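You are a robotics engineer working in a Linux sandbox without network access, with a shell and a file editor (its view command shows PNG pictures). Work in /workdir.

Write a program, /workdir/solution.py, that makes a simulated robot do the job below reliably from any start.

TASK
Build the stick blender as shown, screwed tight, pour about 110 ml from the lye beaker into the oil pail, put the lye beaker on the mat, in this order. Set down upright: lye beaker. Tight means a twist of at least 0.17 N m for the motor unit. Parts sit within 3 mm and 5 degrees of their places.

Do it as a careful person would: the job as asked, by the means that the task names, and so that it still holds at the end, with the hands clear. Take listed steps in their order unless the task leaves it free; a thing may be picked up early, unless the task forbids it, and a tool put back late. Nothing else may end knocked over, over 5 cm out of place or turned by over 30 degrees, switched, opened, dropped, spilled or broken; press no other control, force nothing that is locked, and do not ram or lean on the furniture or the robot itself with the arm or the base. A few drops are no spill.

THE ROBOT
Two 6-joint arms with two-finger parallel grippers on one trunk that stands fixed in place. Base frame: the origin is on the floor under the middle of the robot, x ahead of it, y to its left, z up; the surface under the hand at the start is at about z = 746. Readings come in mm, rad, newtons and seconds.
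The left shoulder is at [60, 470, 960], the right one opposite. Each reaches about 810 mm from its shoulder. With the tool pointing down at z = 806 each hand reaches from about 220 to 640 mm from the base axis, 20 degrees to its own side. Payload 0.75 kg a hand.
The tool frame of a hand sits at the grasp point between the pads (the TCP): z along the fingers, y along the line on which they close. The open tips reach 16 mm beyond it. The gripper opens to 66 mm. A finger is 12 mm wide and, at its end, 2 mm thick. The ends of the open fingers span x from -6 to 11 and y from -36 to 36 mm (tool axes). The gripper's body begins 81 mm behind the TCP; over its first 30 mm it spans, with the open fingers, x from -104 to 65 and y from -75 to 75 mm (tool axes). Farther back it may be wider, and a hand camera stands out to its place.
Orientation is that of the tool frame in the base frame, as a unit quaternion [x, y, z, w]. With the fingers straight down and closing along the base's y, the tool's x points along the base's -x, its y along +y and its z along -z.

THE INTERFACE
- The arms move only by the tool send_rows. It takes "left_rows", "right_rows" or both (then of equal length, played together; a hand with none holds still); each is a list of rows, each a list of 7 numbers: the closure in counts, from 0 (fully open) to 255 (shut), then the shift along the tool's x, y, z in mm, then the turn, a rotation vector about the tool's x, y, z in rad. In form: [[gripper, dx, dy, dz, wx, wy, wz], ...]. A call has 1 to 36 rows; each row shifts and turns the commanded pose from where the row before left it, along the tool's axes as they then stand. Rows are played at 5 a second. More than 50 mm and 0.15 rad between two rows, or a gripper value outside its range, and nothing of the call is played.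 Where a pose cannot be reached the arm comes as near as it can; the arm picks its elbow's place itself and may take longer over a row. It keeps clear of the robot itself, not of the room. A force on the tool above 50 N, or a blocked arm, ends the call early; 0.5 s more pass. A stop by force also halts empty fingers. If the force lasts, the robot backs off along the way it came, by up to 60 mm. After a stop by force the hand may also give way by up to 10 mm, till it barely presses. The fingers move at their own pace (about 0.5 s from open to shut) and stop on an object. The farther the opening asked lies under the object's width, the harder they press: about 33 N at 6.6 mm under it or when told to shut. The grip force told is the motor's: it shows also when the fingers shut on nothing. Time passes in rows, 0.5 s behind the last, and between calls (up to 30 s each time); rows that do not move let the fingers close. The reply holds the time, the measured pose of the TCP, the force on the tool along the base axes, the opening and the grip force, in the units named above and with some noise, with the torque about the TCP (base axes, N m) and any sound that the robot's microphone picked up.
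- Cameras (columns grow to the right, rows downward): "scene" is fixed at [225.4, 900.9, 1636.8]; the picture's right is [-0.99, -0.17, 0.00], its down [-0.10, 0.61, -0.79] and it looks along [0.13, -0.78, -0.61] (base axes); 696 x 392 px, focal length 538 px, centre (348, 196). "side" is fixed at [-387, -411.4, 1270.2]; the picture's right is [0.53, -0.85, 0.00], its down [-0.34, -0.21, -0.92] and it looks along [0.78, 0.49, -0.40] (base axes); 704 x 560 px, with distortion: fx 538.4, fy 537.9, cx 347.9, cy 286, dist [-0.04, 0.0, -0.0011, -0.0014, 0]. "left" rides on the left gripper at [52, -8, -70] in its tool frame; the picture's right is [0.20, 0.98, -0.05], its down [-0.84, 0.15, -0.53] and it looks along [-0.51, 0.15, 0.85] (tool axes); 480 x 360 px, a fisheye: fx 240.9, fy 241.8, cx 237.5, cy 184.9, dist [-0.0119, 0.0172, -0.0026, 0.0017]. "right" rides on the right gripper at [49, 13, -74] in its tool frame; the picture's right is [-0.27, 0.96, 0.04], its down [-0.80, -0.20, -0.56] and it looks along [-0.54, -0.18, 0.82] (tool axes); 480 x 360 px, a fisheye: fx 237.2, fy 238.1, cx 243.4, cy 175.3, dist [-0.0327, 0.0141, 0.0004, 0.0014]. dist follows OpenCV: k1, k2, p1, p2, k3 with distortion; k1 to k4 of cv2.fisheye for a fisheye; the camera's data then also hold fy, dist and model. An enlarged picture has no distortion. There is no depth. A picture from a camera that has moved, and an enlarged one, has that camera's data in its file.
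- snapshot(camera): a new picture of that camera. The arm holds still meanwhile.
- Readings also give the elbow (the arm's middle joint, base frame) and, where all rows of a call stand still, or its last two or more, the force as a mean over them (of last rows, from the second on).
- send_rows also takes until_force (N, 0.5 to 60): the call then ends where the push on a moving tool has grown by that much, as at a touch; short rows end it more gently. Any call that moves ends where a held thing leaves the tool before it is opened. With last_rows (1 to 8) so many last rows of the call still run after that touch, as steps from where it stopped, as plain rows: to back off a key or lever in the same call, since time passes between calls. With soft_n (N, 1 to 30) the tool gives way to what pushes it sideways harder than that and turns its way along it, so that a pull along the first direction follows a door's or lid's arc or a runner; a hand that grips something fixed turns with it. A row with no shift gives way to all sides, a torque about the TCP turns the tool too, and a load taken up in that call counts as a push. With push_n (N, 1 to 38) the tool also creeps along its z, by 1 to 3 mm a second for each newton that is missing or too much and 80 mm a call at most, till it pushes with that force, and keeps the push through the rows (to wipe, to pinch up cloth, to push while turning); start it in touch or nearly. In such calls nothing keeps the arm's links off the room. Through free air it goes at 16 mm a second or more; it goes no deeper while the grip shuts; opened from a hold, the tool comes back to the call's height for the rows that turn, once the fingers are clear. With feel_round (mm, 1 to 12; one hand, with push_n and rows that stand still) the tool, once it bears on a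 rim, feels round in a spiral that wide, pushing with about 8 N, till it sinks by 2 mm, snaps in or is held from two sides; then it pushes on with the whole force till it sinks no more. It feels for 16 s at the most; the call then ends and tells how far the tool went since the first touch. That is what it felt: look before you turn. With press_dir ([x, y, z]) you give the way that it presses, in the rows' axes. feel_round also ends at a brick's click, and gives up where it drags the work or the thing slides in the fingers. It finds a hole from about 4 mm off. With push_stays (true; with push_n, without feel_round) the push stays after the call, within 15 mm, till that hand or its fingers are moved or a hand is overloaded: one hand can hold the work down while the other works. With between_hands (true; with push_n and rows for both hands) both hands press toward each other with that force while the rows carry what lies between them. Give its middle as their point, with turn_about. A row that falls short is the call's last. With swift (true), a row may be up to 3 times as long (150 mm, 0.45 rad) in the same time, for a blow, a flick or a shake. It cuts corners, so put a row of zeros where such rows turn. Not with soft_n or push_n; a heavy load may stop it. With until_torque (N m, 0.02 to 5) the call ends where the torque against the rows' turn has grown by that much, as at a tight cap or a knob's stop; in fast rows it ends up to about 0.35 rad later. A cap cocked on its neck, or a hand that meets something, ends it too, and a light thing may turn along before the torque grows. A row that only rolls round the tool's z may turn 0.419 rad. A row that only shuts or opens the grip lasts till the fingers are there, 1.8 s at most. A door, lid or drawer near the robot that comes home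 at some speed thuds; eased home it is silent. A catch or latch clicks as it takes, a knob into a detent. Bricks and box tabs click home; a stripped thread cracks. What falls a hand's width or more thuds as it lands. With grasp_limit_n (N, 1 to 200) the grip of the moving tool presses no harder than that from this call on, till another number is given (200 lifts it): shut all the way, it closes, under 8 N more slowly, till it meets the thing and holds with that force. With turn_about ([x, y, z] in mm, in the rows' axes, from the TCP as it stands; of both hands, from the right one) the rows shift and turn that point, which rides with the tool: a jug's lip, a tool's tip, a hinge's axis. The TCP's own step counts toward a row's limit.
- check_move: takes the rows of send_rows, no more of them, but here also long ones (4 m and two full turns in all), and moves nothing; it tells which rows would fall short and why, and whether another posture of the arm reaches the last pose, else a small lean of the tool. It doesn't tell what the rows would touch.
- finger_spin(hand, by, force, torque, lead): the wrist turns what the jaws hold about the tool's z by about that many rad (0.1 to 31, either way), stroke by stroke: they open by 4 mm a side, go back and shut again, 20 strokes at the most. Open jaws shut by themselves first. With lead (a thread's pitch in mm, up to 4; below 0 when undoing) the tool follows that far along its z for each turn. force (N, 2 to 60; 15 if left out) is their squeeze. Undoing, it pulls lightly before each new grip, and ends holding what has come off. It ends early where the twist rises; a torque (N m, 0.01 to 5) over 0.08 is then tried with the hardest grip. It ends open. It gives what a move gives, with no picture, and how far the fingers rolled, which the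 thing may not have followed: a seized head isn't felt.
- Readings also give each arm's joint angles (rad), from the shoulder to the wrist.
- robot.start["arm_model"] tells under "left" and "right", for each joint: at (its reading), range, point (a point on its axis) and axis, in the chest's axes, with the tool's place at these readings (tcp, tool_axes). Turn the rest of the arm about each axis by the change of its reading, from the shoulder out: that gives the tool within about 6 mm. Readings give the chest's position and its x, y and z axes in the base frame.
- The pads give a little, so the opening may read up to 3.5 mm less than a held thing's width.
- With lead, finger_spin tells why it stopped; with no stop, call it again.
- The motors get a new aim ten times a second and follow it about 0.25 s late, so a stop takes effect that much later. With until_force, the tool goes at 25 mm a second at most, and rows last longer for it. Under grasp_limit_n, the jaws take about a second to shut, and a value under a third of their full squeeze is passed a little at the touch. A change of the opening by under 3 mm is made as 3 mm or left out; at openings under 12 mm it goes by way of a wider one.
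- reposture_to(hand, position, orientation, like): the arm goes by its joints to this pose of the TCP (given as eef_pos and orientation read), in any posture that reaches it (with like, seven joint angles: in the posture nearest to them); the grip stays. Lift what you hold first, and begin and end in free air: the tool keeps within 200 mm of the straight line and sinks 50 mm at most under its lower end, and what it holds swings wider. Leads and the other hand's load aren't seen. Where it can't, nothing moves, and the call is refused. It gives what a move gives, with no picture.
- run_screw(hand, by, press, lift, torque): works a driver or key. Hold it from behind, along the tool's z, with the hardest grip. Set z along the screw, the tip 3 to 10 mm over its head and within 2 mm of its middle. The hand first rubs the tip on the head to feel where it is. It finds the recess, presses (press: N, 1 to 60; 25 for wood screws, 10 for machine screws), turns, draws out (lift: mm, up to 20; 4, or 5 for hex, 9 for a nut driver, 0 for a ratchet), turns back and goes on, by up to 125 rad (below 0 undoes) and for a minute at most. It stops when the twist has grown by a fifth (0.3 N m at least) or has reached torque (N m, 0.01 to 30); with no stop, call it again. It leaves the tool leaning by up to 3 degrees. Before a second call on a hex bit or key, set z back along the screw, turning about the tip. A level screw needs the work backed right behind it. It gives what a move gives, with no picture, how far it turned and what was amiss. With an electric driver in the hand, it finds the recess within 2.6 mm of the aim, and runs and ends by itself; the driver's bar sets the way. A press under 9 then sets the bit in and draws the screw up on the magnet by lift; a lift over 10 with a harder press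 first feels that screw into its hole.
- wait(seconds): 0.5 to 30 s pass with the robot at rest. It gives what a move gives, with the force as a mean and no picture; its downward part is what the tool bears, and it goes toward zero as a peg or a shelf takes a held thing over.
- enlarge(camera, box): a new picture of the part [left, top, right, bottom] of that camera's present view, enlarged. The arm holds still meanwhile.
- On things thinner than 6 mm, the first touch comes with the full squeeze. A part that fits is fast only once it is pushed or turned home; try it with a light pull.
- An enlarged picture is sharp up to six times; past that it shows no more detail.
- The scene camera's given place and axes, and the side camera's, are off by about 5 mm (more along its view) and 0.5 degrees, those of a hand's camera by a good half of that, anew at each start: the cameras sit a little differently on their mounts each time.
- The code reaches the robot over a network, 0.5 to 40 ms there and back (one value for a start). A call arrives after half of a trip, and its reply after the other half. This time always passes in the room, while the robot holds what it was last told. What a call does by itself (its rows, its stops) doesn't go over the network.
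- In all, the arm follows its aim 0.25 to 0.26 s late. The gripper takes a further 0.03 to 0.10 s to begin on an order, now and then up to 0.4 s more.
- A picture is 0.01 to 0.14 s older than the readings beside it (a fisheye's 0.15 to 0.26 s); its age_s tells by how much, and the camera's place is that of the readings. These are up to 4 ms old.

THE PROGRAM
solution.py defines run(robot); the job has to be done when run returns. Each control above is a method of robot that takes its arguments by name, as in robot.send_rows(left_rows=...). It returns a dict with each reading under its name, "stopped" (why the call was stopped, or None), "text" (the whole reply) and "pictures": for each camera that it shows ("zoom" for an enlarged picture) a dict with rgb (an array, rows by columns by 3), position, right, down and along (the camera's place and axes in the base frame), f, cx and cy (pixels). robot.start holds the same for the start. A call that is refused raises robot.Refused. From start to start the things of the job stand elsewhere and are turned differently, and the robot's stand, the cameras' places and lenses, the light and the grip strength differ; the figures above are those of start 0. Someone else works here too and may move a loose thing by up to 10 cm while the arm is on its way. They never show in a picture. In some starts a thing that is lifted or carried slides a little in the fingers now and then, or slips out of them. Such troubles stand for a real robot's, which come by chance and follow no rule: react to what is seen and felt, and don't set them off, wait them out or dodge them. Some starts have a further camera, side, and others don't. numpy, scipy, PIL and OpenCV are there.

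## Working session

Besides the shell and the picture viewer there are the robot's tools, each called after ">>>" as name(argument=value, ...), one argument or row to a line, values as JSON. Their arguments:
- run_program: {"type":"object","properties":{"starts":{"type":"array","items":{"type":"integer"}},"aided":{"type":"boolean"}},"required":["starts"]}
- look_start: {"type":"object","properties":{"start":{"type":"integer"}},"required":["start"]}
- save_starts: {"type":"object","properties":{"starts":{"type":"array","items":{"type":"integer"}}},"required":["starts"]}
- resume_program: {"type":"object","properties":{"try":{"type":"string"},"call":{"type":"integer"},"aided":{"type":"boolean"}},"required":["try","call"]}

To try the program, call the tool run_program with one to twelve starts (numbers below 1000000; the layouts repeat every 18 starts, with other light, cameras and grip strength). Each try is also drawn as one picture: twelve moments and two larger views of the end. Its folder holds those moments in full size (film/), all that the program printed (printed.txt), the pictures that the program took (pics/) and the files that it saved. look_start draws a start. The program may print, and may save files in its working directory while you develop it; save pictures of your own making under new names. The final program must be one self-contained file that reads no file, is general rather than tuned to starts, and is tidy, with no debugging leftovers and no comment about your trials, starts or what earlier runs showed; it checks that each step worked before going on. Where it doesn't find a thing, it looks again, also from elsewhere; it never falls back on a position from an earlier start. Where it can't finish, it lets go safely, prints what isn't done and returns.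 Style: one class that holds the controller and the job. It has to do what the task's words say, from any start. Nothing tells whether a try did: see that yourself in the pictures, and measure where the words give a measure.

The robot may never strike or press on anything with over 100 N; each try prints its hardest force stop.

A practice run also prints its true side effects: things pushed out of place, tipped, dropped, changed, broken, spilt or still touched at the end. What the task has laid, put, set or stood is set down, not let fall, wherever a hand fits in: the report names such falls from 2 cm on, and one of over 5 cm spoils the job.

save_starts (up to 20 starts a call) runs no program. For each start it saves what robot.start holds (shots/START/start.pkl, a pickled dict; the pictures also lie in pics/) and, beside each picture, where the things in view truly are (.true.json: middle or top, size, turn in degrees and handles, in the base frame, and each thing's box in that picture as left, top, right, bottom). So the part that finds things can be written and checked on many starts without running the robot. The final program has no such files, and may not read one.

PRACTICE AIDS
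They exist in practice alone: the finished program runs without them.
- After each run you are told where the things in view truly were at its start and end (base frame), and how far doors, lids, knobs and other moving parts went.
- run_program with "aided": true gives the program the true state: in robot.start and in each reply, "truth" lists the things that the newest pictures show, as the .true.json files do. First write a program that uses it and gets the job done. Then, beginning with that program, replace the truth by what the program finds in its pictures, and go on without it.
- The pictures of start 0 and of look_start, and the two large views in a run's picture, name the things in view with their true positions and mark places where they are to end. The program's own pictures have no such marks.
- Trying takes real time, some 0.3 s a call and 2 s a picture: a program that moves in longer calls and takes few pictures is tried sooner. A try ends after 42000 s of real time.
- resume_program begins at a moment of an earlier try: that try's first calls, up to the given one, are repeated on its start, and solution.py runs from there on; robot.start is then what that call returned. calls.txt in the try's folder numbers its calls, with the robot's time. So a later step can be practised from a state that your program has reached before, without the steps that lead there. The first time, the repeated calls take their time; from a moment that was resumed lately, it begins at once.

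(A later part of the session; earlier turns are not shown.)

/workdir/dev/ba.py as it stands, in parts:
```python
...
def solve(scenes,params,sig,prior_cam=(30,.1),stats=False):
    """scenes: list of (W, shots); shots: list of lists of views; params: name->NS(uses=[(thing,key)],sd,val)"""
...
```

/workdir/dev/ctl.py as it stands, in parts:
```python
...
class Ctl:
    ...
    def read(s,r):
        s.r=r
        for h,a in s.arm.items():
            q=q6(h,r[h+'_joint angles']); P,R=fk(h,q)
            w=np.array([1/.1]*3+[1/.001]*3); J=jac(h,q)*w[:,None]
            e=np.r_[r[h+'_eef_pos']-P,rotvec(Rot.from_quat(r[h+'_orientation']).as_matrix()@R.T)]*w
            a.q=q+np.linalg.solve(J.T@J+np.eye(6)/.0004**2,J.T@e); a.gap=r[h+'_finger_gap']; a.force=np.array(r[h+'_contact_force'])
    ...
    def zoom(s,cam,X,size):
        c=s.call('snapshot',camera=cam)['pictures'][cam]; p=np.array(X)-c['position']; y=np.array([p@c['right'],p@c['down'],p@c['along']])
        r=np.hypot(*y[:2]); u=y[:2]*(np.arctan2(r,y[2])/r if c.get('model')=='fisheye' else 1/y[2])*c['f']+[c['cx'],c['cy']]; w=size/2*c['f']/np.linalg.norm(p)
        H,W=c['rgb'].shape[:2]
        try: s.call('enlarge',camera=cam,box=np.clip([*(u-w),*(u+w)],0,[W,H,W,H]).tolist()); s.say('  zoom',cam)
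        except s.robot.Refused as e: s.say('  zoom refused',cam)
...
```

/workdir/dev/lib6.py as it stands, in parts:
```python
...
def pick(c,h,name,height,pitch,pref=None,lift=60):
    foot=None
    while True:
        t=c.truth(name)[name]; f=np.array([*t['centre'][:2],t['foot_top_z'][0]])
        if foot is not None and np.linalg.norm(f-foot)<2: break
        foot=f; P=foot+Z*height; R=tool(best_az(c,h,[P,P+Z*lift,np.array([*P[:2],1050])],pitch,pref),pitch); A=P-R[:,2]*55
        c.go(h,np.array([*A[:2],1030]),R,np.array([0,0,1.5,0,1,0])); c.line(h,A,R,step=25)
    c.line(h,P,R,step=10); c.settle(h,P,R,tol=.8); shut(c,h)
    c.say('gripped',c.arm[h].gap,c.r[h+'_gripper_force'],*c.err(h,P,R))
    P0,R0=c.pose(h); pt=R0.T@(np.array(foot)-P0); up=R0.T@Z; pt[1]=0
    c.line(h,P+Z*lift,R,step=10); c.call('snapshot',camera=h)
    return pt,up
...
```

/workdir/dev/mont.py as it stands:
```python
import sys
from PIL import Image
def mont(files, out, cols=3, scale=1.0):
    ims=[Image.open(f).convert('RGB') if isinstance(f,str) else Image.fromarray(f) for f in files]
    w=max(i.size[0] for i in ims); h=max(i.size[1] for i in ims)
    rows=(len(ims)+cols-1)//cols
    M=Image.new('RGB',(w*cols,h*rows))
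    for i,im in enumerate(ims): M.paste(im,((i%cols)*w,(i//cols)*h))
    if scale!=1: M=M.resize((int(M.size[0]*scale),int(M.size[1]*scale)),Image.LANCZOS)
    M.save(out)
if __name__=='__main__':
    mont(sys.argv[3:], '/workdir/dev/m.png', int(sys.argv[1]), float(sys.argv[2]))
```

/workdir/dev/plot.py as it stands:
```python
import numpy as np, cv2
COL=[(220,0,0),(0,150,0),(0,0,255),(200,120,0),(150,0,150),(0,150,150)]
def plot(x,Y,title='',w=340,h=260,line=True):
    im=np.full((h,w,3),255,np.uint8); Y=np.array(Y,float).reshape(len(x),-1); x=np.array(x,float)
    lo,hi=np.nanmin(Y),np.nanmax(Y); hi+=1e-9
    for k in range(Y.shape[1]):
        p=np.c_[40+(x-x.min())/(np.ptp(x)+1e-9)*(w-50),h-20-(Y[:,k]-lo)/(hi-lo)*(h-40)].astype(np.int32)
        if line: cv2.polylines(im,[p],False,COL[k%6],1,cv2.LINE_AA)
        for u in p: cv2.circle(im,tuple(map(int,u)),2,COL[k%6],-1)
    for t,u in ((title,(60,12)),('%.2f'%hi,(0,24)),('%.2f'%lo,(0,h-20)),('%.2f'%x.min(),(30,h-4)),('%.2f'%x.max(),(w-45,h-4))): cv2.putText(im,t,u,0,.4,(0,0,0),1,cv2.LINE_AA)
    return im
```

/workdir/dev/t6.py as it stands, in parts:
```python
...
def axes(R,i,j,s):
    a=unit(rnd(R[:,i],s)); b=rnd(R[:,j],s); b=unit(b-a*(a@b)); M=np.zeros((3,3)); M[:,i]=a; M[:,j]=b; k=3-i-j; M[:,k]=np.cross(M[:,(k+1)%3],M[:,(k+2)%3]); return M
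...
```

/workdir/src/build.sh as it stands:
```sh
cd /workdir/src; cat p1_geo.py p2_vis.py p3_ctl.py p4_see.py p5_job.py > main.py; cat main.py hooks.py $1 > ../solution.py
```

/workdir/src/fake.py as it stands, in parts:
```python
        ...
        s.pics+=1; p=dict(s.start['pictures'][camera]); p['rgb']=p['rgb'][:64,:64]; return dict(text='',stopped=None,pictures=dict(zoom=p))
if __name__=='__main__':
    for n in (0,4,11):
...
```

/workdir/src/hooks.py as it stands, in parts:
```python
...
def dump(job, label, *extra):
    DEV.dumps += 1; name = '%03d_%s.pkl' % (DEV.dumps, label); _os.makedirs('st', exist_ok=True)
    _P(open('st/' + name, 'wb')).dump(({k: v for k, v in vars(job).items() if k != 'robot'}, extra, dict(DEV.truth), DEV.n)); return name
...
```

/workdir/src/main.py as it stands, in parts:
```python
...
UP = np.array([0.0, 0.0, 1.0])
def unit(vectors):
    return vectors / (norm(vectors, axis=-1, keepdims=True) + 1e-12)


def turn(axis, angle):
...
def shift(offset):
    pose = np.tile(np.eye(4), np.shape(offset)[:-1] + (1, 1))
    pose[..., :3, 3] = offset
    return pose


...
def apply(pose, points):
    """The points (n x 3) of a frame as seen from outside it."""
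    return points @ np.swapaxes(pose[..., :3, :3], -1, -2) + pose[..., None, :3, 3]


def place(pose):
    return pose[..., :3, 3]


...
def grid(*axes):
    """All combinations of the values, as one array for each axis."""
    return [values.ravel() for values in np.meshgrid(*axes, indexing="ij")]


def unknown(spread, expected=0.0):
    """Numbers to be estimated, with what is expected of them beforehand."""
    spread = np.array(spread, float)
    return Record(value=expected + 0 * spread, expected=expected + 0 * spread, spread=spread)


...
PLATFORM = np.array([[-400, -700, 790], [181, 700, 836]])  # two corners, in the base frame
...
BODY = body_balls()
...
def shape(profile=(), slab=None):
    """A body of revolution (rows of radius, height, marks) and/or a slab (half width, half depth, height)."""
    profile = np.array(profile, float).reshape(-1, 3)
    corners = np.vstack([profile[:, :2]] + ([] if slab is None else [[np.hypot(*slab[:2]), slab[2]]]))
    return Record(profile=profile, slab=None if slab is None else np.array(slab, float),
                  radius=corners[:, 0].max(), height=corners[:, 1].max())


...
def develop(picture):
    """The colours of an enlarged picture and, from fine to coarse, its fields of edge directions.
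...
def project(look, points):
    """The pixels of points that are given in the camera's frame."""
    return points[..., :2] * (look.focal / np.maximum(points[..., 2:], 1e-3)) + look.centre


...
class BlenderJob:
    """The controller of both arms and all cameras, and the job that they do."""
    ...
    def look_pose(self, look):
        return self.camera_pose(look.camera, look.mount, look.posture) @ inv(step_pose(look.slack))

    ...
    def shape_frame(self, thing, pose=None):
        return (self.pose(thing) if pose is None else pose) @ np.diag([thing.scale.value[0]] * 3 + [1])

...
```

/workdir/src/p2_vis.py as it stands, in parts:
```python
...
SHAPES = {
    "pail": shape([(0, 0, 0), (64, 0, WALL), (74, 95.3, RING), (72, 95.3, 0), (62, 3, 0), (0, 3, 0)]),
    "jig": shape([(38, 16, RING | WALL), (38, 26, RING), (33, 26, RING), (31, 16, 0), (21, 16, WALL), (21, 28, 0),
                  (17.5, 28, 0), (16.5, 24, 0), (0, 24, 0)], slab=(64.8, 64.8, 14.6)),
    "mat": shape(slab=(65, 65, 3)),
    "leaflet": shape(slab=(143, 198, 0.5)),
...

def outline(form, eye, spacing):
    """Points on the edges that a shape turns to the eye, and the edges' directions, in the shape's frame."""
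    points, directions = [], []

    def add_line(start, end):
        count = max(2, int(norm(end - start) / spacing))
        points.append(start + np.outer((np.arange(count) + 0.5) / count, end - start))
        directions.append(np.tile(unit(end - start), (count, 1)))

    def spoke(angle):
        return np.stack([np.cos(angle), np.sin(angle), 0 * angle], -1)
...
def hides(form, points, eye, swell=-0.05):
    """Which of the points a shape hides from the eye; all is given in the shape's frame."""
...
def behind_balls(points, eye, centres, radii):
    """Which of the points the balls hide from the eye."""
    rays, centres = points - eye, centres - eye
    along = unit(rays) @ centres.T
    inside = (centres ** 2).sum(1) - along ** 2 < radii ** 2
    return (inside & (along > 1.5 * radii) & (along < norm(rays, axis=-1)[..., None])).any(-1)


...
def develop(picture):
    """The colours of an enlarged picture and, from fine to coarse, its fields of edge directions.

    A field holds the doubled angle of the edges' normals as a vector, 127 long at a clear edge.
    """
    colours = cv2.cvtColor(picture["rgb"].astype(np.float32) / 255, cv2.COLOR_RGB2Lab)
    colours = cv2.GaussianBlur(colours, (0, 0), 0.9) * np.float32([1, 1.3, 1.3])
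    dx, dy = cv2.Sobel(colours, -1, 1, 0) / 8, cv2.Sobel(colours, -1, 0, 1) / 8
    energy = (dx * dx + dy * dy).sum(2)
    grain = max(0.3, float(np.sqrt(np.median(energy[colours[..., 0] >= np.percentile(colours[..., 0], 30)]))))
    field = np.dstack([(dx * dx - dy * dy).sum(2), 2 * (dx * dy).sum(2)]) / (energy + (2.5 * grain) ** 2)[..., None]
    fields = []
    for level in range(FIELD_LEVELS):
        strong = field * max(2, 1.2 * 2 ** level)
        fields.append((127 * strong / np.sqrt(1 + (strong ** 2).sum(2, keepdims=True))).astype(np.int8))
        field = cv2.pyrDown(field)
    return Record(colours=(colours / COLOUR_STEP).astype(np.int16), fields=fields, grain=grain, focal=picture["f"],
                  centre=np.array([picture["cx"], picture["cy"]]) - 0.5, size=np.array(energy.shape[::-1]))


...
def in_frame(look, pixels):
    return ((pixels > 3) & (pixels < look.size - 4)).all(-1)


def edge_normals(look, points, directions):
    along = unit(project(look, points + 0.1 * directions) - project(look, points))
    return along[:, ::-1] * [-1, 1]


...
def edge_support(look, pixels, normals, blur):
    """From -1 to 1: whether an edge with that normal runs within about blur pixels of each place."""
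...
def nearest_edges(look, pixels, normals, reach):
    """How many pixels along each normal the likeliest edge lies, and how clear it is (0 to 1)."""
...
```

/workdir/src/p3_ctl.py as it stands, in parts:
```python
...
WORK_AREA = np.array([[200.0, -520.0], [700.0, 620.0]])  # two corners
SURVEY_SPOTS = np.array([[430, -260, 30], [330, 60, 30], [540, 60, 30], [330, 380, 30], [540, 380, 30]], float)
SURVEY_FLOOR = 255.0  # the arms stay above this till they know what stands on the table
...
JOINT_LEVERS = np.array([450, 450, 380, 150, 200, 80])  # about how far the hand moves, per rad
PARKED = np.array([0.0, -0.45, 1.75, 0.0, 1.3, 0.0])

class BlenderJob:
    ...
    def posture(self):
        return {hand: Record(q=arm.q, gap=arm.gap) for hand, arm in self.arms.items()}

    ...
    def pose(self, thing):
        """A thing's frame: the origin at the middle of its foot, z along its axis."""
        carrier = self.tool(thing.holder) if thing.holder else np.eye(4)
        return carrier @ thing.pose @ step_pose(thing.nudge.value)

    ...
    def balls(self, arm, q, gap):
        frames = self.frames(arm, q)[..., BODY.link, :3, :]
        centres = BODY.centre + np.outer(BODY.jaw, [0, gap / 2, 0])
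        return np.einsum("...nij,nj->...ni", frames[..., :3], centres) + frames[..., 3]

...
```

```bash
cd /workdir/src && cat > ol.py <<'E'
"""offline helpers"""
import os; os.environ['OMP_NUM_THREADS']=os.environ['OPENBLAS_NUM_THREADS']='1'
import sys,pickle,glob,json,time,functools; sys.path.insert(0,'/workdir/dev')
from PIL import Image
from main import *
from mont import mont
from plot import plot
cv2.setNumThreads(1); np.set_printoptions(precision=2,suppress=True,linewidth=200)
NAMES={'rod':'beater rod','shaft':'blender shaft','coupling':'drive coupling','motor':'motor unit','battery':'battery pack','beaker':'lye beaker','pail':'oil pail','mat':'mat'}
@functools.lru_cache(None)
def zooms(d): return sorted(glob.glob(d+'/pics/*zoom.png'),key=lambda f:int(os.path.basename(f).split('_')[0]))
def pic(l):
    f=zooms(l.file[0])[l.file[1]]; d=json.load(open(f[:-3]+'json')); d['rgb']=np.array(Image.open(f).convert('RGB')); return d
def revive(o,seen=None):
    if isinstance(o,(list,tuple)): [revive(x) for x in o]
    elif isinstance(o,dict): [revive(x) for x in o.values()]
    elif isinstance(o,Record) and hasattr(o,'file') and not hasattr(o,'fields'): vars(o).update(vars(develop(pic(o))))
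def load(f,pics=True):
    st,extra,T,n=pickle.load(open(f,'rb')); j=BlenderJob.__new__(BlenderJob); vars(j).update(st)
    if pics: revive([extra,getattr(j,'looks',[])])
    return j,extra,T
def survey_of(s): return load(glob.glob(f'/workdir/runs/02[56]_start{s}/st/*end.pkl')[0])
def draw(j,l,things=None,k=1):
    im=cv2.resize(pic(l)['rgb'],None,fx=k,fy=k)
    for t in (j.things.values() if things is None else things):
        s=j.sight(l,t)
        if s is None: continue
        for u in project(l,apply(inv(j.look_pose(l))@j.shape_frame(t),s.points)): cv2.circle(im,tuple(((u+.5)*k*16-8).astype(int).tolist()),16,(255,0,255),-1,cv2.LINE_AA,4)
    return im
def fitin(im,w=480,h=480):
    k=min(w/im.shape[1],h/im.shape[0]); return cv2.resize(im,None,fx=k,fy=k,interpolation=cv2.INTER_AREA)
def show(ims,cols=4,w=480): mont([fitin(i,w,w) for i in ims],'/workdir/dev/m.png',cols)
E
python3 - <<'E'
from ol import *
j,_,T=survey_of(25); L=j.looks; ims=[]
for l in [L[i] for i in (1,12,20,33,50)]:
    ims.append(pic(l)['rgb']); print(l.grain,l.focal)
    for k in (0,2,3):
        f=l.fields[k].astype(float); h=(np.arctan2(f[...,1],f[...,0])/np.pi*90+90).astype(np.uint8); ims.append(cv2.resize(cv2.cvtColor(np.dstack([h,h*0+255,(norm(f,axis=2)*2).astype(np.uint8)]),cv2.COLOR_HSV2RGB),tuple(l.size)))
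show([ims[4*a+b] for b in range(4) for a in range(5)],5,330)
E
```

```text
0.7498586177825928 1137.4
0.3707461357116699 695.4
0.36627355217933655 816.3
0.43247488141059875 654.3
0.3218975365161896 794.1
```

View /workdir/dev/m.png

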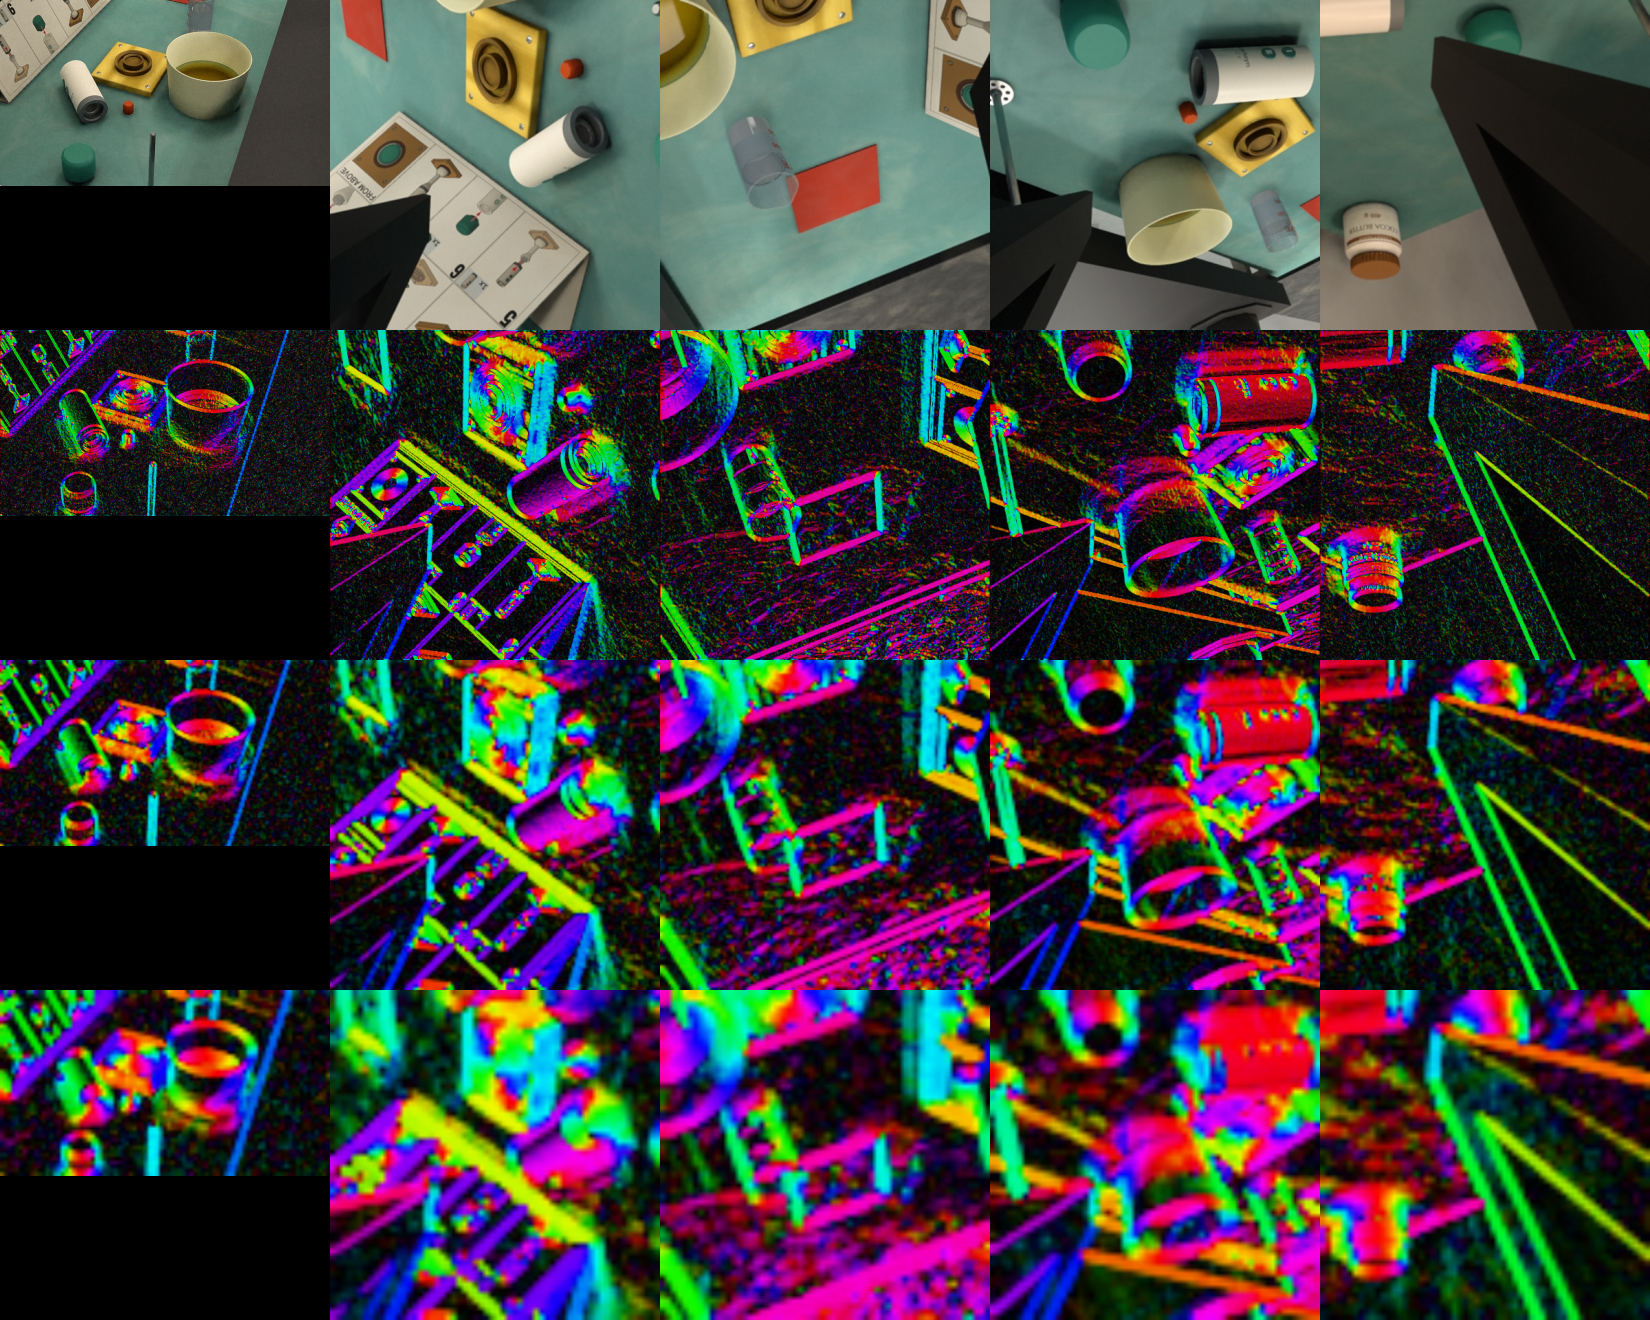

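```bash
cd /workdir/src && cat > ed.py <<'E'
def rep(f,a,b,n=1):
    s=open('/workdir/src/'+f).read(); assert s.count(a)>=1,(f,a); assert n==0 or s.count(a)==n,(f,a,s.count(a)); open('/workdir/src/'+f,'w').write(s.replace(a,b))
def between(f,a,b,new):
    s=open('/workdir/src/'+f).read(); i=s.index(a); k=s.index(b,i+1) if b else len(s); open('/workdir/src/'+f,'w').write(s[:i]+new+s[k:])
E
python3 - <<'E'
from ed import *
rep('p2_vis.py','''    field = np.dstack([(dx * dx - dy * dy).sum(2), 2 * (dx * dy).sum(2)]) / (energy + (2.5 * grain) ** 2)[..., None]
''','''    ridge = np.maximum(np.sqrt(energy) - cv2.GaussianBlur(np.sqrt(energy), (0, 0), 3) - grain / 2, 0) ** 2
    sharpness = ridge / (ridge + (grain + 0.15) ** 2) / (energy + 1e-6)
    field = np.dstack([(dx * dx - dy * dy).sum(2), 2 * (dx * dy).sum(2)]) * sharpness[..., None]
''')
E
cat >> p4_see.py <<'E'
    def hidden(self, points, eye, posture, besides=None):
        """Which of the points the robot or a thing hides from the eye."""
        hidden = np.zeros(len(points), bool)
        for hand, arm in posture.items():
            hidden |= behind_balls(points, eye, self.balls(self.arms[hand], arm.q, arm.gap), BODY.radius)
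        rise = (PLATFORM[1, Z] - self.table.value - points[:, Z]) / (eye[Z] - points[:, Z])
        hidden |= (rise > 0) & (rise < 1) & (points[:, X] + rise * (eye[X] - points[:, X]) < PLATFORM[1, X])
        for thing in self.things.values():
            if thing is besides or thing.name == "beaker":
                continue
            inside = apply(inv(self.shape_frame(thing)), np.vstack([points, eye]))
            middle, rays = UP * thing.form.height / 2 - inside[-1], unit(inside[:-1] - inside[-1])
            near = np.flatnonzero(middle @ middle - (rays @ middle) ** 2 < (thing.form.radius + 3) ** 2 + thing.form.height ** 2 / 4)
            if len(near):
                hidden[near] |= hides(thing.form, inside[near], inside[-1], swell=2)
        return hidden

    def sight(self, look, thing):
        """The edge points of a thing that a picture should show, or None."""
        camera, frame = self.look_pose(look), self.shape_frame(thing)
        seen = inv(camera) @ frame
        extent = max(thing.form.radius, thing.form.height / 2)
        middle = apply(seen, UP[None] * thing.form.height / 2)[0]
        if middle[Z] < 5 or (abs(project(look, middle) - look.size / 2) > look.size / 2 + 1.5 * extent * look.focal / middle[Z]).any():
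            return None
        points, directions = outline(thing.form, place(inv(seen)), np.sqrt(extent) / 2)
        shown = in_frame(look, project(look, apply(seen, points)))
        shown[shown] = ~self.hidden(apply(frame, points[shown]), place(camera), look.posture, besides=thing)
        return Record(look=look, thing=thing, points=points[shown], directions=directions[shown]) if shown.sum() > 5 else None

    def fit(self, looks, things, reaches, shared=(), slack=SLACK):
        """Adjusts the things' poses, and the shared unknowns, till their outlines lie on the pictures' edges.

        Each round looks for edges within one of the reaches (mm). Gives each thing's share of edges found.
        """
        sights = [(i, k, sight) for i, look in enumerate(looks) for k, thing in enumerate(things)
                  for sight in [self.sight(look, thing)] if sight]
        slots = [(numbers, i) for numbers in [*shared, *(thing.nudge for thing in things)] for i in np.flatnonzero(numbers.spread)]
        spread = np.array([numbers.spread[i] for numbers, i in slots])
        count = len(slots)

        def state():
            cameras = inv(np.array([self.look_pose(look) for look in looks]))
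            return cameras[:, None] @ np.array([self.shape_frame(thing) for thing in things])

        seen, rates, found = state(), [], np.zeros((len(things), 2))
        for (numbers, i), change in zip(slots, spread * 1e-4):
            numbers.value[i] += change
            motion = (state() @ inv(seen) - np.eye(4)) / change
            rates.append(motion[..., [X, Y, Z, Z, X, Y, X], [3, 3, 3, Y, Z, X, X]])  # shift, turn and growth
            numbers.value[i] -= change
        rates = np.stack(rates, -1)
        for reach in reaches:
            slacks = np.array([look.slack for look in looks])
            trust = 1 / (1 + ((slacks / slack) ** 2).sum(1, keepdims=True) / 20)
            prior = np.append(spread ** -2, trust / slack ** 2)
            normal = np.diag(prior)
            pull = -prior * np.append([numbers.value[i] - numbers.expected[i] for numbers, i in slots], slacks)
            found[:] = 0
            for i, k, sight in sights:
                jacobian, offsets, weights = edge_equations(sight, seen[i, k], reach)
                jacobian = np.hstack([jacobian @ rates[i, k], jacobian[:, :6]])
                columns = np.append(np.arange(count), count + 6 * i + np.arange(6))
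                normal[np.ix_(columns, columns)] += jacobian.T @ (jacobian * weights[0][:, None])
                pull[columns] += jacobian.T @ (weights[0] * offsets)
                found[k] += weights[1].sum(), len(offsets)
            change = np.linalg.solve(normal, pull)
            for (numbers, i), amount in zip(slots, change):
                numbers.value[i] += amount
            for look, amount in zip(looks, change[count:].reshape(-1, 6)):
                look.slack = look.slack + amount
            seen = state()
        return found[:, 0] / (found[:, 1] + 10)

    def open_cells(self, look, besides):
        """A coarse map of the parts of a picture that neither the robot nor a known thing takes up."""
        camera = self.look_pose(look)
        rows, columns = (np.arange(CELL / 2, extent + CELL, CELL) for extent in look.size[::-1])
        pixels = np.column_stack(grid(rows, columns)[::-1])
        rays = np.column_stack([(pixels - look.centre) / look.focal, np.ones(len(pixels))]) @ camera[:3, :3].T
        ends = place(camera) + rays * (camera[Z, 3] / np.maximum(-rays[:, Z:], 0.05))
        return ~self.hidden(ends, place(camera), look.posture, besides).reshape(len(rows), len(columns))

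    def support(self, thing, views, pose, offsets, blur):
        """How well the pictures' edges bear out a thing at a pose, for each of a list of shifts of that pose."""
        frame = self.shape_frame(thing, pose)
        total, weight = np.zeros((2, len(offsets)))
        extent = max(thing.form.radius, thing.form.height / 2)
        for look, into, cells in views:
            seen = into @ frame
            middle = apply(seen, UP[None] * thing.form.height / 2)[0]
            span = (extent + abs(offsets).max()) * look.focal / max(middle[Z], 1)
            if middle[Z] < 30 or (abs(project(look, middle) - look.size / 2) > look.size / 2 + span).any():
                continue
            points, directions = outline(thing.form, place(inv(seen)), extent / 7 + 3)
            points = apply(seen, points)
            normals = edge_normals(look, points, directions @ seen[:3, :3].T)
            pixels = project(look, points + (offsets @ into[:3, :3].T)[:, None])
            shown = in_frame(look, pixels)
            cell = (pixels * shown[..., None] / CELL).astype(int)
            shown &= cells[cell[..., 1], cell[..., 0]]
            total += (edge_support(look, pixels, normals, blur * look.focal / middle[Z]) * shown).mean(1)
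            weight += shown.mean(1)
        return total / (weight + 0.3 + 0.03 * len(views))

    def search(self, thing, looks, stances, area, heights=(0.0,)):
        """The likeliest pose of a thing in an area, and its support.

        A stance is a pose at the origin with the range of turns about the vertical that look different.
        """
        views = [(look, inv(self.look_pose(look)), self.open_cells(look, thing)) for look in looks]
        extent = max(thing.form.radius, thing.form.height / 2)
        stride = 4 + extent / 9
        tile = np.column_stack(grid(*[(np.arange(12) - 5.5) * stride] * 2, heights))
        tiles = [np.mean(ends) + 12 * stride * (np.arange(count) - (count - 1) / 2)
                 for ends, count in zip(area.T, np.ceil(np.ptp(area, axis=0) / (12 * stride)))]
        candidates = []
        for stance, (first, last) in stances:
            for yaw, x, y in zip(*grid(np.arange(first, last + 1e-3, 2 * stride / extent), *tiles)):
                scores = self.support(thing, views, shift([x, y, 0]) @ turn(Z, yaw) @ stance, tile, stride / 2)
                candidates.append((scores.max(), tile[scores.argmax()] + [x, y, 0], yaw, stance, last > first))
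        for keep in (8, 3):
            stride /= 2.5
            ticks = np.arange(-3, 4) * stride
            tile = np.column_stack(grid(ticks, ticks, ticks[1:-1] * 1.5 if len(heights) > 1 else 0))
            best, candidates = sorted(candidates, key=lambda candidate: -candidate[0])[:keep], []
            for _, spot, yaw, stance, turns in best:
                for yaw in yaw + (ticks[2:-2] * 1.7 / extent if turns else ticks[3:4]):
                    scores = self.support(thing, views, shift(spot) @ turn(Z, yaw) @ stance, tile, stride / 2)
                    candidates.append((scores.max(), spot + tile[scores.argmax()], yaw, stance, turns))
        score, spot, yaw, stance, _ = max(candidates, key=lambda candidate: candidate[0])
        return shift(spot) @ turn(Z, yaw) @ stance, score

    def new_thing(self, name):
        scale = self.kit_scale if name in KIT else unknown([0.05 if name == "leaflet" else 0], 1.0)
        return Record(name=name, form=SHAPES[name], scale=scale, holder=None, seated=False)

    @staticmethod
    def put(thing, pose, spread, holder=None):
        """Notes where a thing is, and how freely a fit may shift and turn it along its own axes."""
        thing.pose, thing.nudge, thing.holder = pose, unknown(spread), holder

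E
cat >> p2_vis.py <<'E'

def edge_equations(sight, seen, reach):
    """For each edge point of a sight: how its pixel moves across the edge as the thing shifts, turns and grows
    in the camera's frame, how far it should move, and its weight beside whether it lies on an edge."""
    look = sight.look
    points = apply(seen, sight.points)
    normals = edge_normals(look, points, sight.directions @ seen[:3, :3].T)
    pixels_per_mm = look.focal / points[:, Z]
    reach = np.clip(reach * np.median(pixels_per_mm), 1.2, 25)
    offsets, clearness = nearest_edges(look, project(look, points), normals, reach)
    gradient = np.column_stack([normals, -(normals * points[:, :2]).sum(1) / points[:, Z]]) * pixels_per_mm[:, None]
    agreement = clearness / (1 + (offsets / (0.7 * reach)) ** 2) ** 2
    variance = 1 + (0.6 * pixels_per_mm) ** 2
    return np.column_stack([gradient, np.cross(points, gradient), 0 * offsets]), offsets, (agreement / variance, agreement)

E
python3 - <<'E'
from ed import *
rep('p3_ctl.py','PARKED =','''SLACK = np.array([0.3] * 3 + [7e-4] * 3)  # how far a calibrated camera may still be off in one picture
CELL = 8  # pixels
KIT = ("jig", "rod", "shaft", "coupling", "motor", "battery")
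PARKED =''')
# growth about the camera centre does not move pixels: drop that column
rep('p2_vis.py','np.cross(points, gradient), 0 * offsets]), offsets, (agreement / variance, agreement)','np.cross(points, gradient)]), offsets, agreement / variance, agreement')
rep('p2_vis.py','''as the thing shifts, turns and grows
    in the camera's frame, how far it should move, and its weight beside whether it lies on an edge."""''','''as the thing shifts and turns in the
    camera's frame, how far it should move, its weight, and how well it lies on an edge (0 to 1)."""''')
rep('p4_see.py','motion[..., [X, Y, Z, Z, X, Y, X], [3, 3, 3, Y, Z, X, X]])  # shift, turn and growth','motion[..., [X, Y, Z, Z, X, Y], [3, 3, 3, Y, Z, X]])  # as a shift and a turn')
between('p4_see.py','                jacobian, offsets, weights =','            change = np.linalg','''                jacobian, offsets, weights, agreement = edge_equations(sight, seen[i, k], reach)
                chain = np.hstack([rates[i, k], np.eye(6)])
                columns = np.append(np.arange(count), count + 6 * i + np.arange(6))
                normal[np.ix_(columns, columns)] += chain.T @ (jacobian.T * weights @ jacobian) @ chain
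                pull[columns] += (weights * offsets) @ jacobian @ chain
                found[k] += agreement.sum(), len(agreement)
''')
E
sh build.sh; cat > o1.py <<'E'
from ol import *
for s in map(int,sys.argv[1:]):
    j,_,T=survey_of(s); t=j.new_thing('pail'); c=np.array(T['oil pail']['centre'])-[0,0,48+746]; t0=time.time(); out=[]
    for l in j.looks:
        P,sc=j.search(t,[l],[(np.eye(4),(0,0))],WORK_AREA,np.arange(-48,49,16.)); out.append((sc,l.camera.name[:2],(place(P)-c).round().astype(int).tolist()))
    print(s,'%.0fs'%(time.time()-t0),' '.join('%s%.0f:%d'%(n,100*sc,norm(d)) for sc,n,d in sorted(out,reverse=True)[:36]))
E
python3 o1.py 18 25 23
```

```text
18 6s ri60:7 ri59:12 ri56:5 ri52:11 ri51:8 ri51:15 si51:19 ri50:11 le50:38 ri50:14 si49:20 si49:37 ri49:10 ri49:4 ri47:5 le47:20 le47:30 ri46:14 ri46:9 le44:55 le42:40 ri41:56 le41:39 ri41:15 le41:33 le40:60 le39:21 sc39:85 sc38:72 ri38:81 le37:27 le34:40 le34:93 le34:138 le33:14 le33:21
25 6s si62:12 le62:19 si61:6 le60:11 ri58:15 sc58:3 sc58:4 ri57:14 le57:20 ri57:16 ri56:13 ri56:8 le56:14 le54:16 ri52:15 le51:20 le50:18 le49:22 sc49:22 sc49:2 ri49:14 le48:15 le48:47 ri48:15 le47:15 ri46:20 ri46:33 le45:18 ri44:18 si43:59 le42:24 si42:15 le42:69 le41:47 le40:74 le40:13
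23 6s si55:19 ri54:19 sc53:14 ri51:33 le51:19 ri51:20 le50:35 le50:14 le50:35 le49:31 ri49:50 le48:92 le47:24 ri47:17 le47:54 le46:20 si46:8 ri46:19 le44:22 le44:19 le44:21 si43:97 le42:31 ri42:32 ri42:40 le41:24 ri41:29 le41:65 le41:39 ri41:17 ri41:18 ri41:27 sc40:37 ri39:34 le39:34 ri37:40
```

```bash
cd /workdir/src && python3 - <<'E'
import pickle,numpy as np
for s in (3,12,15):
    t=pickle.load(open(f'../dev/wb{s}.pkl','rb'))[0]; l=t['leaflet']; print(l.p-[0,0,t['jig'].p[2]],l.R[:,1],l.slab,l.s)
from ed import *
rep('p2_vis.py','''

def outline(''','''
LEAFLET_STANCE = shift(UP * 127) @ turn(Y, -1.025)

# How freely a fit may shift and turn a thing along its own axes.
STANDING = (20, 20, 0, 0, 0, 0)
SQUARE = (20, 20, 0, 0, 0, 0.3)
LYING = (0, 20, 20, 0.3, 0, 0)
LEANING = (20, 20, 20, 0.1, 0.1, 0.1)


def outline(''')
rep('p3_ctl.py','SURVEY_SPOTS =','LEAFLET_AREA = np.array([[560.0, -200.0], [800.0, 480.0]])\nSURVEY_SPOTS =')
E
cat >> p4_see.py <<'E'
    def find(self, thing, looks, area):
        """Searches the table for a thing and notes where it is. Gives the support for that."""
        if thing.name == "leaflet":
            stance, turns, spread = LEAFLET_STANCE, (-0.5, 0.5), LEANING
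        elif thing.name == "motor":
            size = np.array([-thing.form.height / 2, 0, thing.form.radius]) * thing.scale.value
            stance, turns, spread = shift(size) @ turn(Y, np.pi / 2), (0, 2 * np.pi), LYING
        elif thing.form.slab is not None:
            stance, turns, spread = np.eye(4), (0, np.pi / 2), SQUARE
        else:
            stance, turns, spread = np.eye(4), (0, 0), STANDING
        pose, score = self.search(thing, looks, [(stance, turns)], area)
        self.put(thing, pose, spread)
        self.things[thing.name] = thing
        return score

    def calibration(self):
        """The unknowns of the robot, the table and the kit."""
        return [self.table, self.kit_scale, *(camera.error for camera in self.cameras.values()),
                *(numbers for arm in self.arms.values() for numbers in (arm.offsets, arm.base, arm.sag))]

    def align_on_pail(self, looks):
        """Calibrates roughly: the pail is found in each picture by itself, then all are made to agree."""
        pail = self.new_thing("pail")
        finds = [self.search(pail, [look], [(np.eye(4), (0, 0))], WORK_AREA, np.arange(-48, 49, 16)) for look in looks]
        places, scores = np.array([place(pose) for pose, _ in finds]), np.array([score for _, score in finds])
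        centre = np.median(places[np.argsort(-scores)[:15]], axis=0) * [1, 1, 0]
        self.put(pail, shift(centre), STANDING)
        chosen = np.flatnonzero((scores > 0.33) & (norm(places - centre, axis=1) < 110))
        for i in chosen:
            looks[i].slack[:3] = (places[i] - centre) @ self.look_pose(looks[i])[:3, :3]
        for looseness in (30, 6, 2):
            self.fit([looks[i] for i in chosen], [pail], [4, 3, 3, 2], self.calibration(), SLACK * looseness)
        for look in looks:
            look.slack = np.zeros(6)
        self.things["pail"] = pail
        return self.fit(looks, [pail], [5, 4, 3, 2, 2], self.calibration(), SLACK * 2)[0]

E
sh build.sh; cat > o1.py <<'E'
from ol import *
def cmp(j,T):
    N=[n for n in NAMES if n in j.things and NAMES[n] in T]
    A=np.array([j.middle(j.things[n])[:2] for n in N]); B=np.array([T[NAMES[n]].get('centre',T[NAMES[n]].get('top'))[:2] for n in N])
    a=A@[1,1j]; b=B@[1,1j]; ok=abs(a-b)<25; k=np.polyfit(a[ok],b[ok],1); e=abs(np.polyval(k,a)-b)
    s=sum(T[NAMES[n]]['size'][2] for n in('rod','shaft','motor'))/411
    return 'scale err %.4f rot %.2f dz %.1f ds %.4f'%(abs(k[0])-1,np.degrees(np.angle(k[0])),j.table.value[0]-T['oil pail']['foot_top_z'][0],j.kit_scale.value[0]-s)+' err '+' '.join('%.1f'%x for x in e)
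if __name__=='__main__':
  for s in map(int,sys.argv[1:]):
    j,_,T=survey_of(s); t0=time.time(); L=j.looks; o=['pail %.2f'%j.align_on_pail(L)]
    for n in ('jig','mat','leaflet','shaft','motor','battery','rod','beaker','coupling'):
        t=j.new_thing(n); sc=j.find(t,L,LEAFLET_AREA if n=='leaflet' else WORK_AREA)
        if n=='leaflet': j.fit(L,[t],[8,6,4,3,2],[t.scale])
        if n in('jig','shaft','motor'): j.fit(L,[t for t in j.things.values() if t.name!='leaflet'],[4,3,2,1.5],j.calibration())
        o.append('%s %.2f'%(n[:3],sc))
    TT=[t for t in j.things.values() if t.name!='leaflet']; f=j.fit(L,TT,[2,1.5,1,1,.7,.7],j.calibration())
    print(s,'%.0fs'%(time.time()-t0),*o,f,'\n   ',cmp(j,T),place(j.pose(j.things['jig']))[:2].round(),'leaf',place(j.pose(j.things['leaflet'])).round(),j.things['leaflet'].scale.value,flush=True)
    for l in L: del l.colours,l.fields
    pickle.dump((vars(j),(),T,0),open(f'/tmp/s{s}.pkl','wb'))
E
python3 o1.py 18 23 & python3 o1.py 25 19; wait
```

```text
[718.8635379   91.32490839 131.61995965] [0.47896495 0.14501295 0.86577585] [197.88100014 146.11148041   0.5       ] 1.0
[750.84809378  28.05886702 126.70710856] [0.50782213 0.09288759 0.85644181] [197.88100014 146.11148041   0.5       ] 1.0
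[ 723.50945619 -138.13419129  125.85648338] [ 0.51510303 -0.07829797  0.85354689] [197.88100014 146.11148041   0.5       ] 1.0
18 74s pail 0.80 jig 0.41 mat 0.52 lea 0.50 sha 0.49 mot 0.63 bat 0.46 rod 0.68 bea 0.39 cou 0.63 [0.75 0.68 0.61 0.68 0.76 0.58 0.76 0.31 0.57] 
    scale err 0.0010 rot -0.03 dz -1.8 ds 0.0004 err 0.2 0.4 0.3 0.0 0.4 0.7 0.4 0.8 [501.  17.] leaf [ 780. -147.  130.] [1.01]
25 78s pail 0.81 jig 0.49 mat 0.70 lea 0.61 sha 0.55 mot 0.62 bat 0.56 rod 0.60 bea 0.42 cou 0.70 [0.74 0.68 0.7  0.64 0.72 0.62 0.68 0.42 0.47] 
    scale err 0.0024 rot 0.11 dz 0.6 ds -0.0000 err 0.3 0.5 0.2 0.3 0.4 0.2 0.2 0.4 [424. -23.] leaf [656. -46. 128.] [0.99]
23 69s pail 0.85 jig 0.43 mat 0.73 lea 0.65 sha 0.44 mot 0.65 bat 0.54 rod 0.51 bea 0.36 cou 0.64 [0.79 0.74 0.8  0.68 0.81 0.62 0.65 0.39 0.57] 
    scale err 0.0003 rot 0.06 dz -1.4 ds -0.0018 err 0.2 0.2 0.4 0.2 0.1 0.7 0.2 0.5 [443.  74.] leaf [738.  81. 127.] [0.98]
19 67s pail 0.84 jig 0.34 mat 0.67 lea 0.57 sha 0.36 mot 0.50 bat 0.62 rod 0.64 bea 0.26 cou 0.68 [0.8  0.79 0.77 0.74 0.75 0.71 0.75 0.36 0.65] 
    scale err -0.0007 rot 0.17 dz -0.8 ds -0.0020 err 0.5 0.3 0.8 0.7 0.3 0.7 0.5 0.4 [473. -16.] leaf [756. -20. 130.] [1.]
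```

```bash
cd /workdir/src && python3 -m cProfile -s tottime o1.py 20 | head -22 | cut -c1-170
```

```text
20 99s pail 0.81 jig 0.51 mat 0.61 lea 0.62 sha 0.54 mot 0.61 bat 0.50 rod 0.47 bea 0.25 cou 0.65 [0.76 0.75 0.69 0.66 0.73 0.61 0.64 0.32 0.57] 
    scale err -0.0004 rot 0.26 dz -0.6 ds -0.0030 err 0.4 0.2 0.2 0.3 0.3 0.2 0.3 0.3 [397.   2.] leaf [653.  17. 129.] [1.01]
         73176359 function calls (73160361 primitive calls) in 101.746 seconds

   Ordered by: internal time

   ncalls  tottime  percall  cumtime  percall filename:lineno(function)
  1122504   10.568    0.000   10.568    0.000 {method 'reduce' of 'numpy.ufunc' objects}
     4096    9.858    0.002   69.292    0.017 main.py:785(support)
    59586    7.553    0.000   12.167    0.000 main.py:344(edge_support)
   286251    7.261    0.000    7.261    0.000 main.py:324(project)
    63852    4.926    0.000    6.458    0.000 main.py:248(hides)
    60733    4.195    0.000   26.955    0.000 main.py:216(outline)
   815578    3.369    0.000    7.063    0.000 main.py:28(turn)
   132303    2.871    0.000    2.871    0.000 _methods.py:98(_clip)
   781066    2.869    0.000    3.570    0.000 shape_base.py:380(stack)
  1584774    2.354    0.000    5.018    0.000 _shape_base_impl.py:1211(tile)
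    60733    2.345    0.000    8.559    0.000 main.py:329(in_frame)
   135235    2.269    0.000   12.832    0.000 main.py:115(link_frames)
   258096    2.091    0.000    7.945    0.000 main.py:220(add_line)
   764124    2.083    0.000    4.163    0.000 _linalg.py:2623(norm)
  1343095    1.781    0.000    2.475    0.000 _twodim_base_impl.py:176(eye)
```

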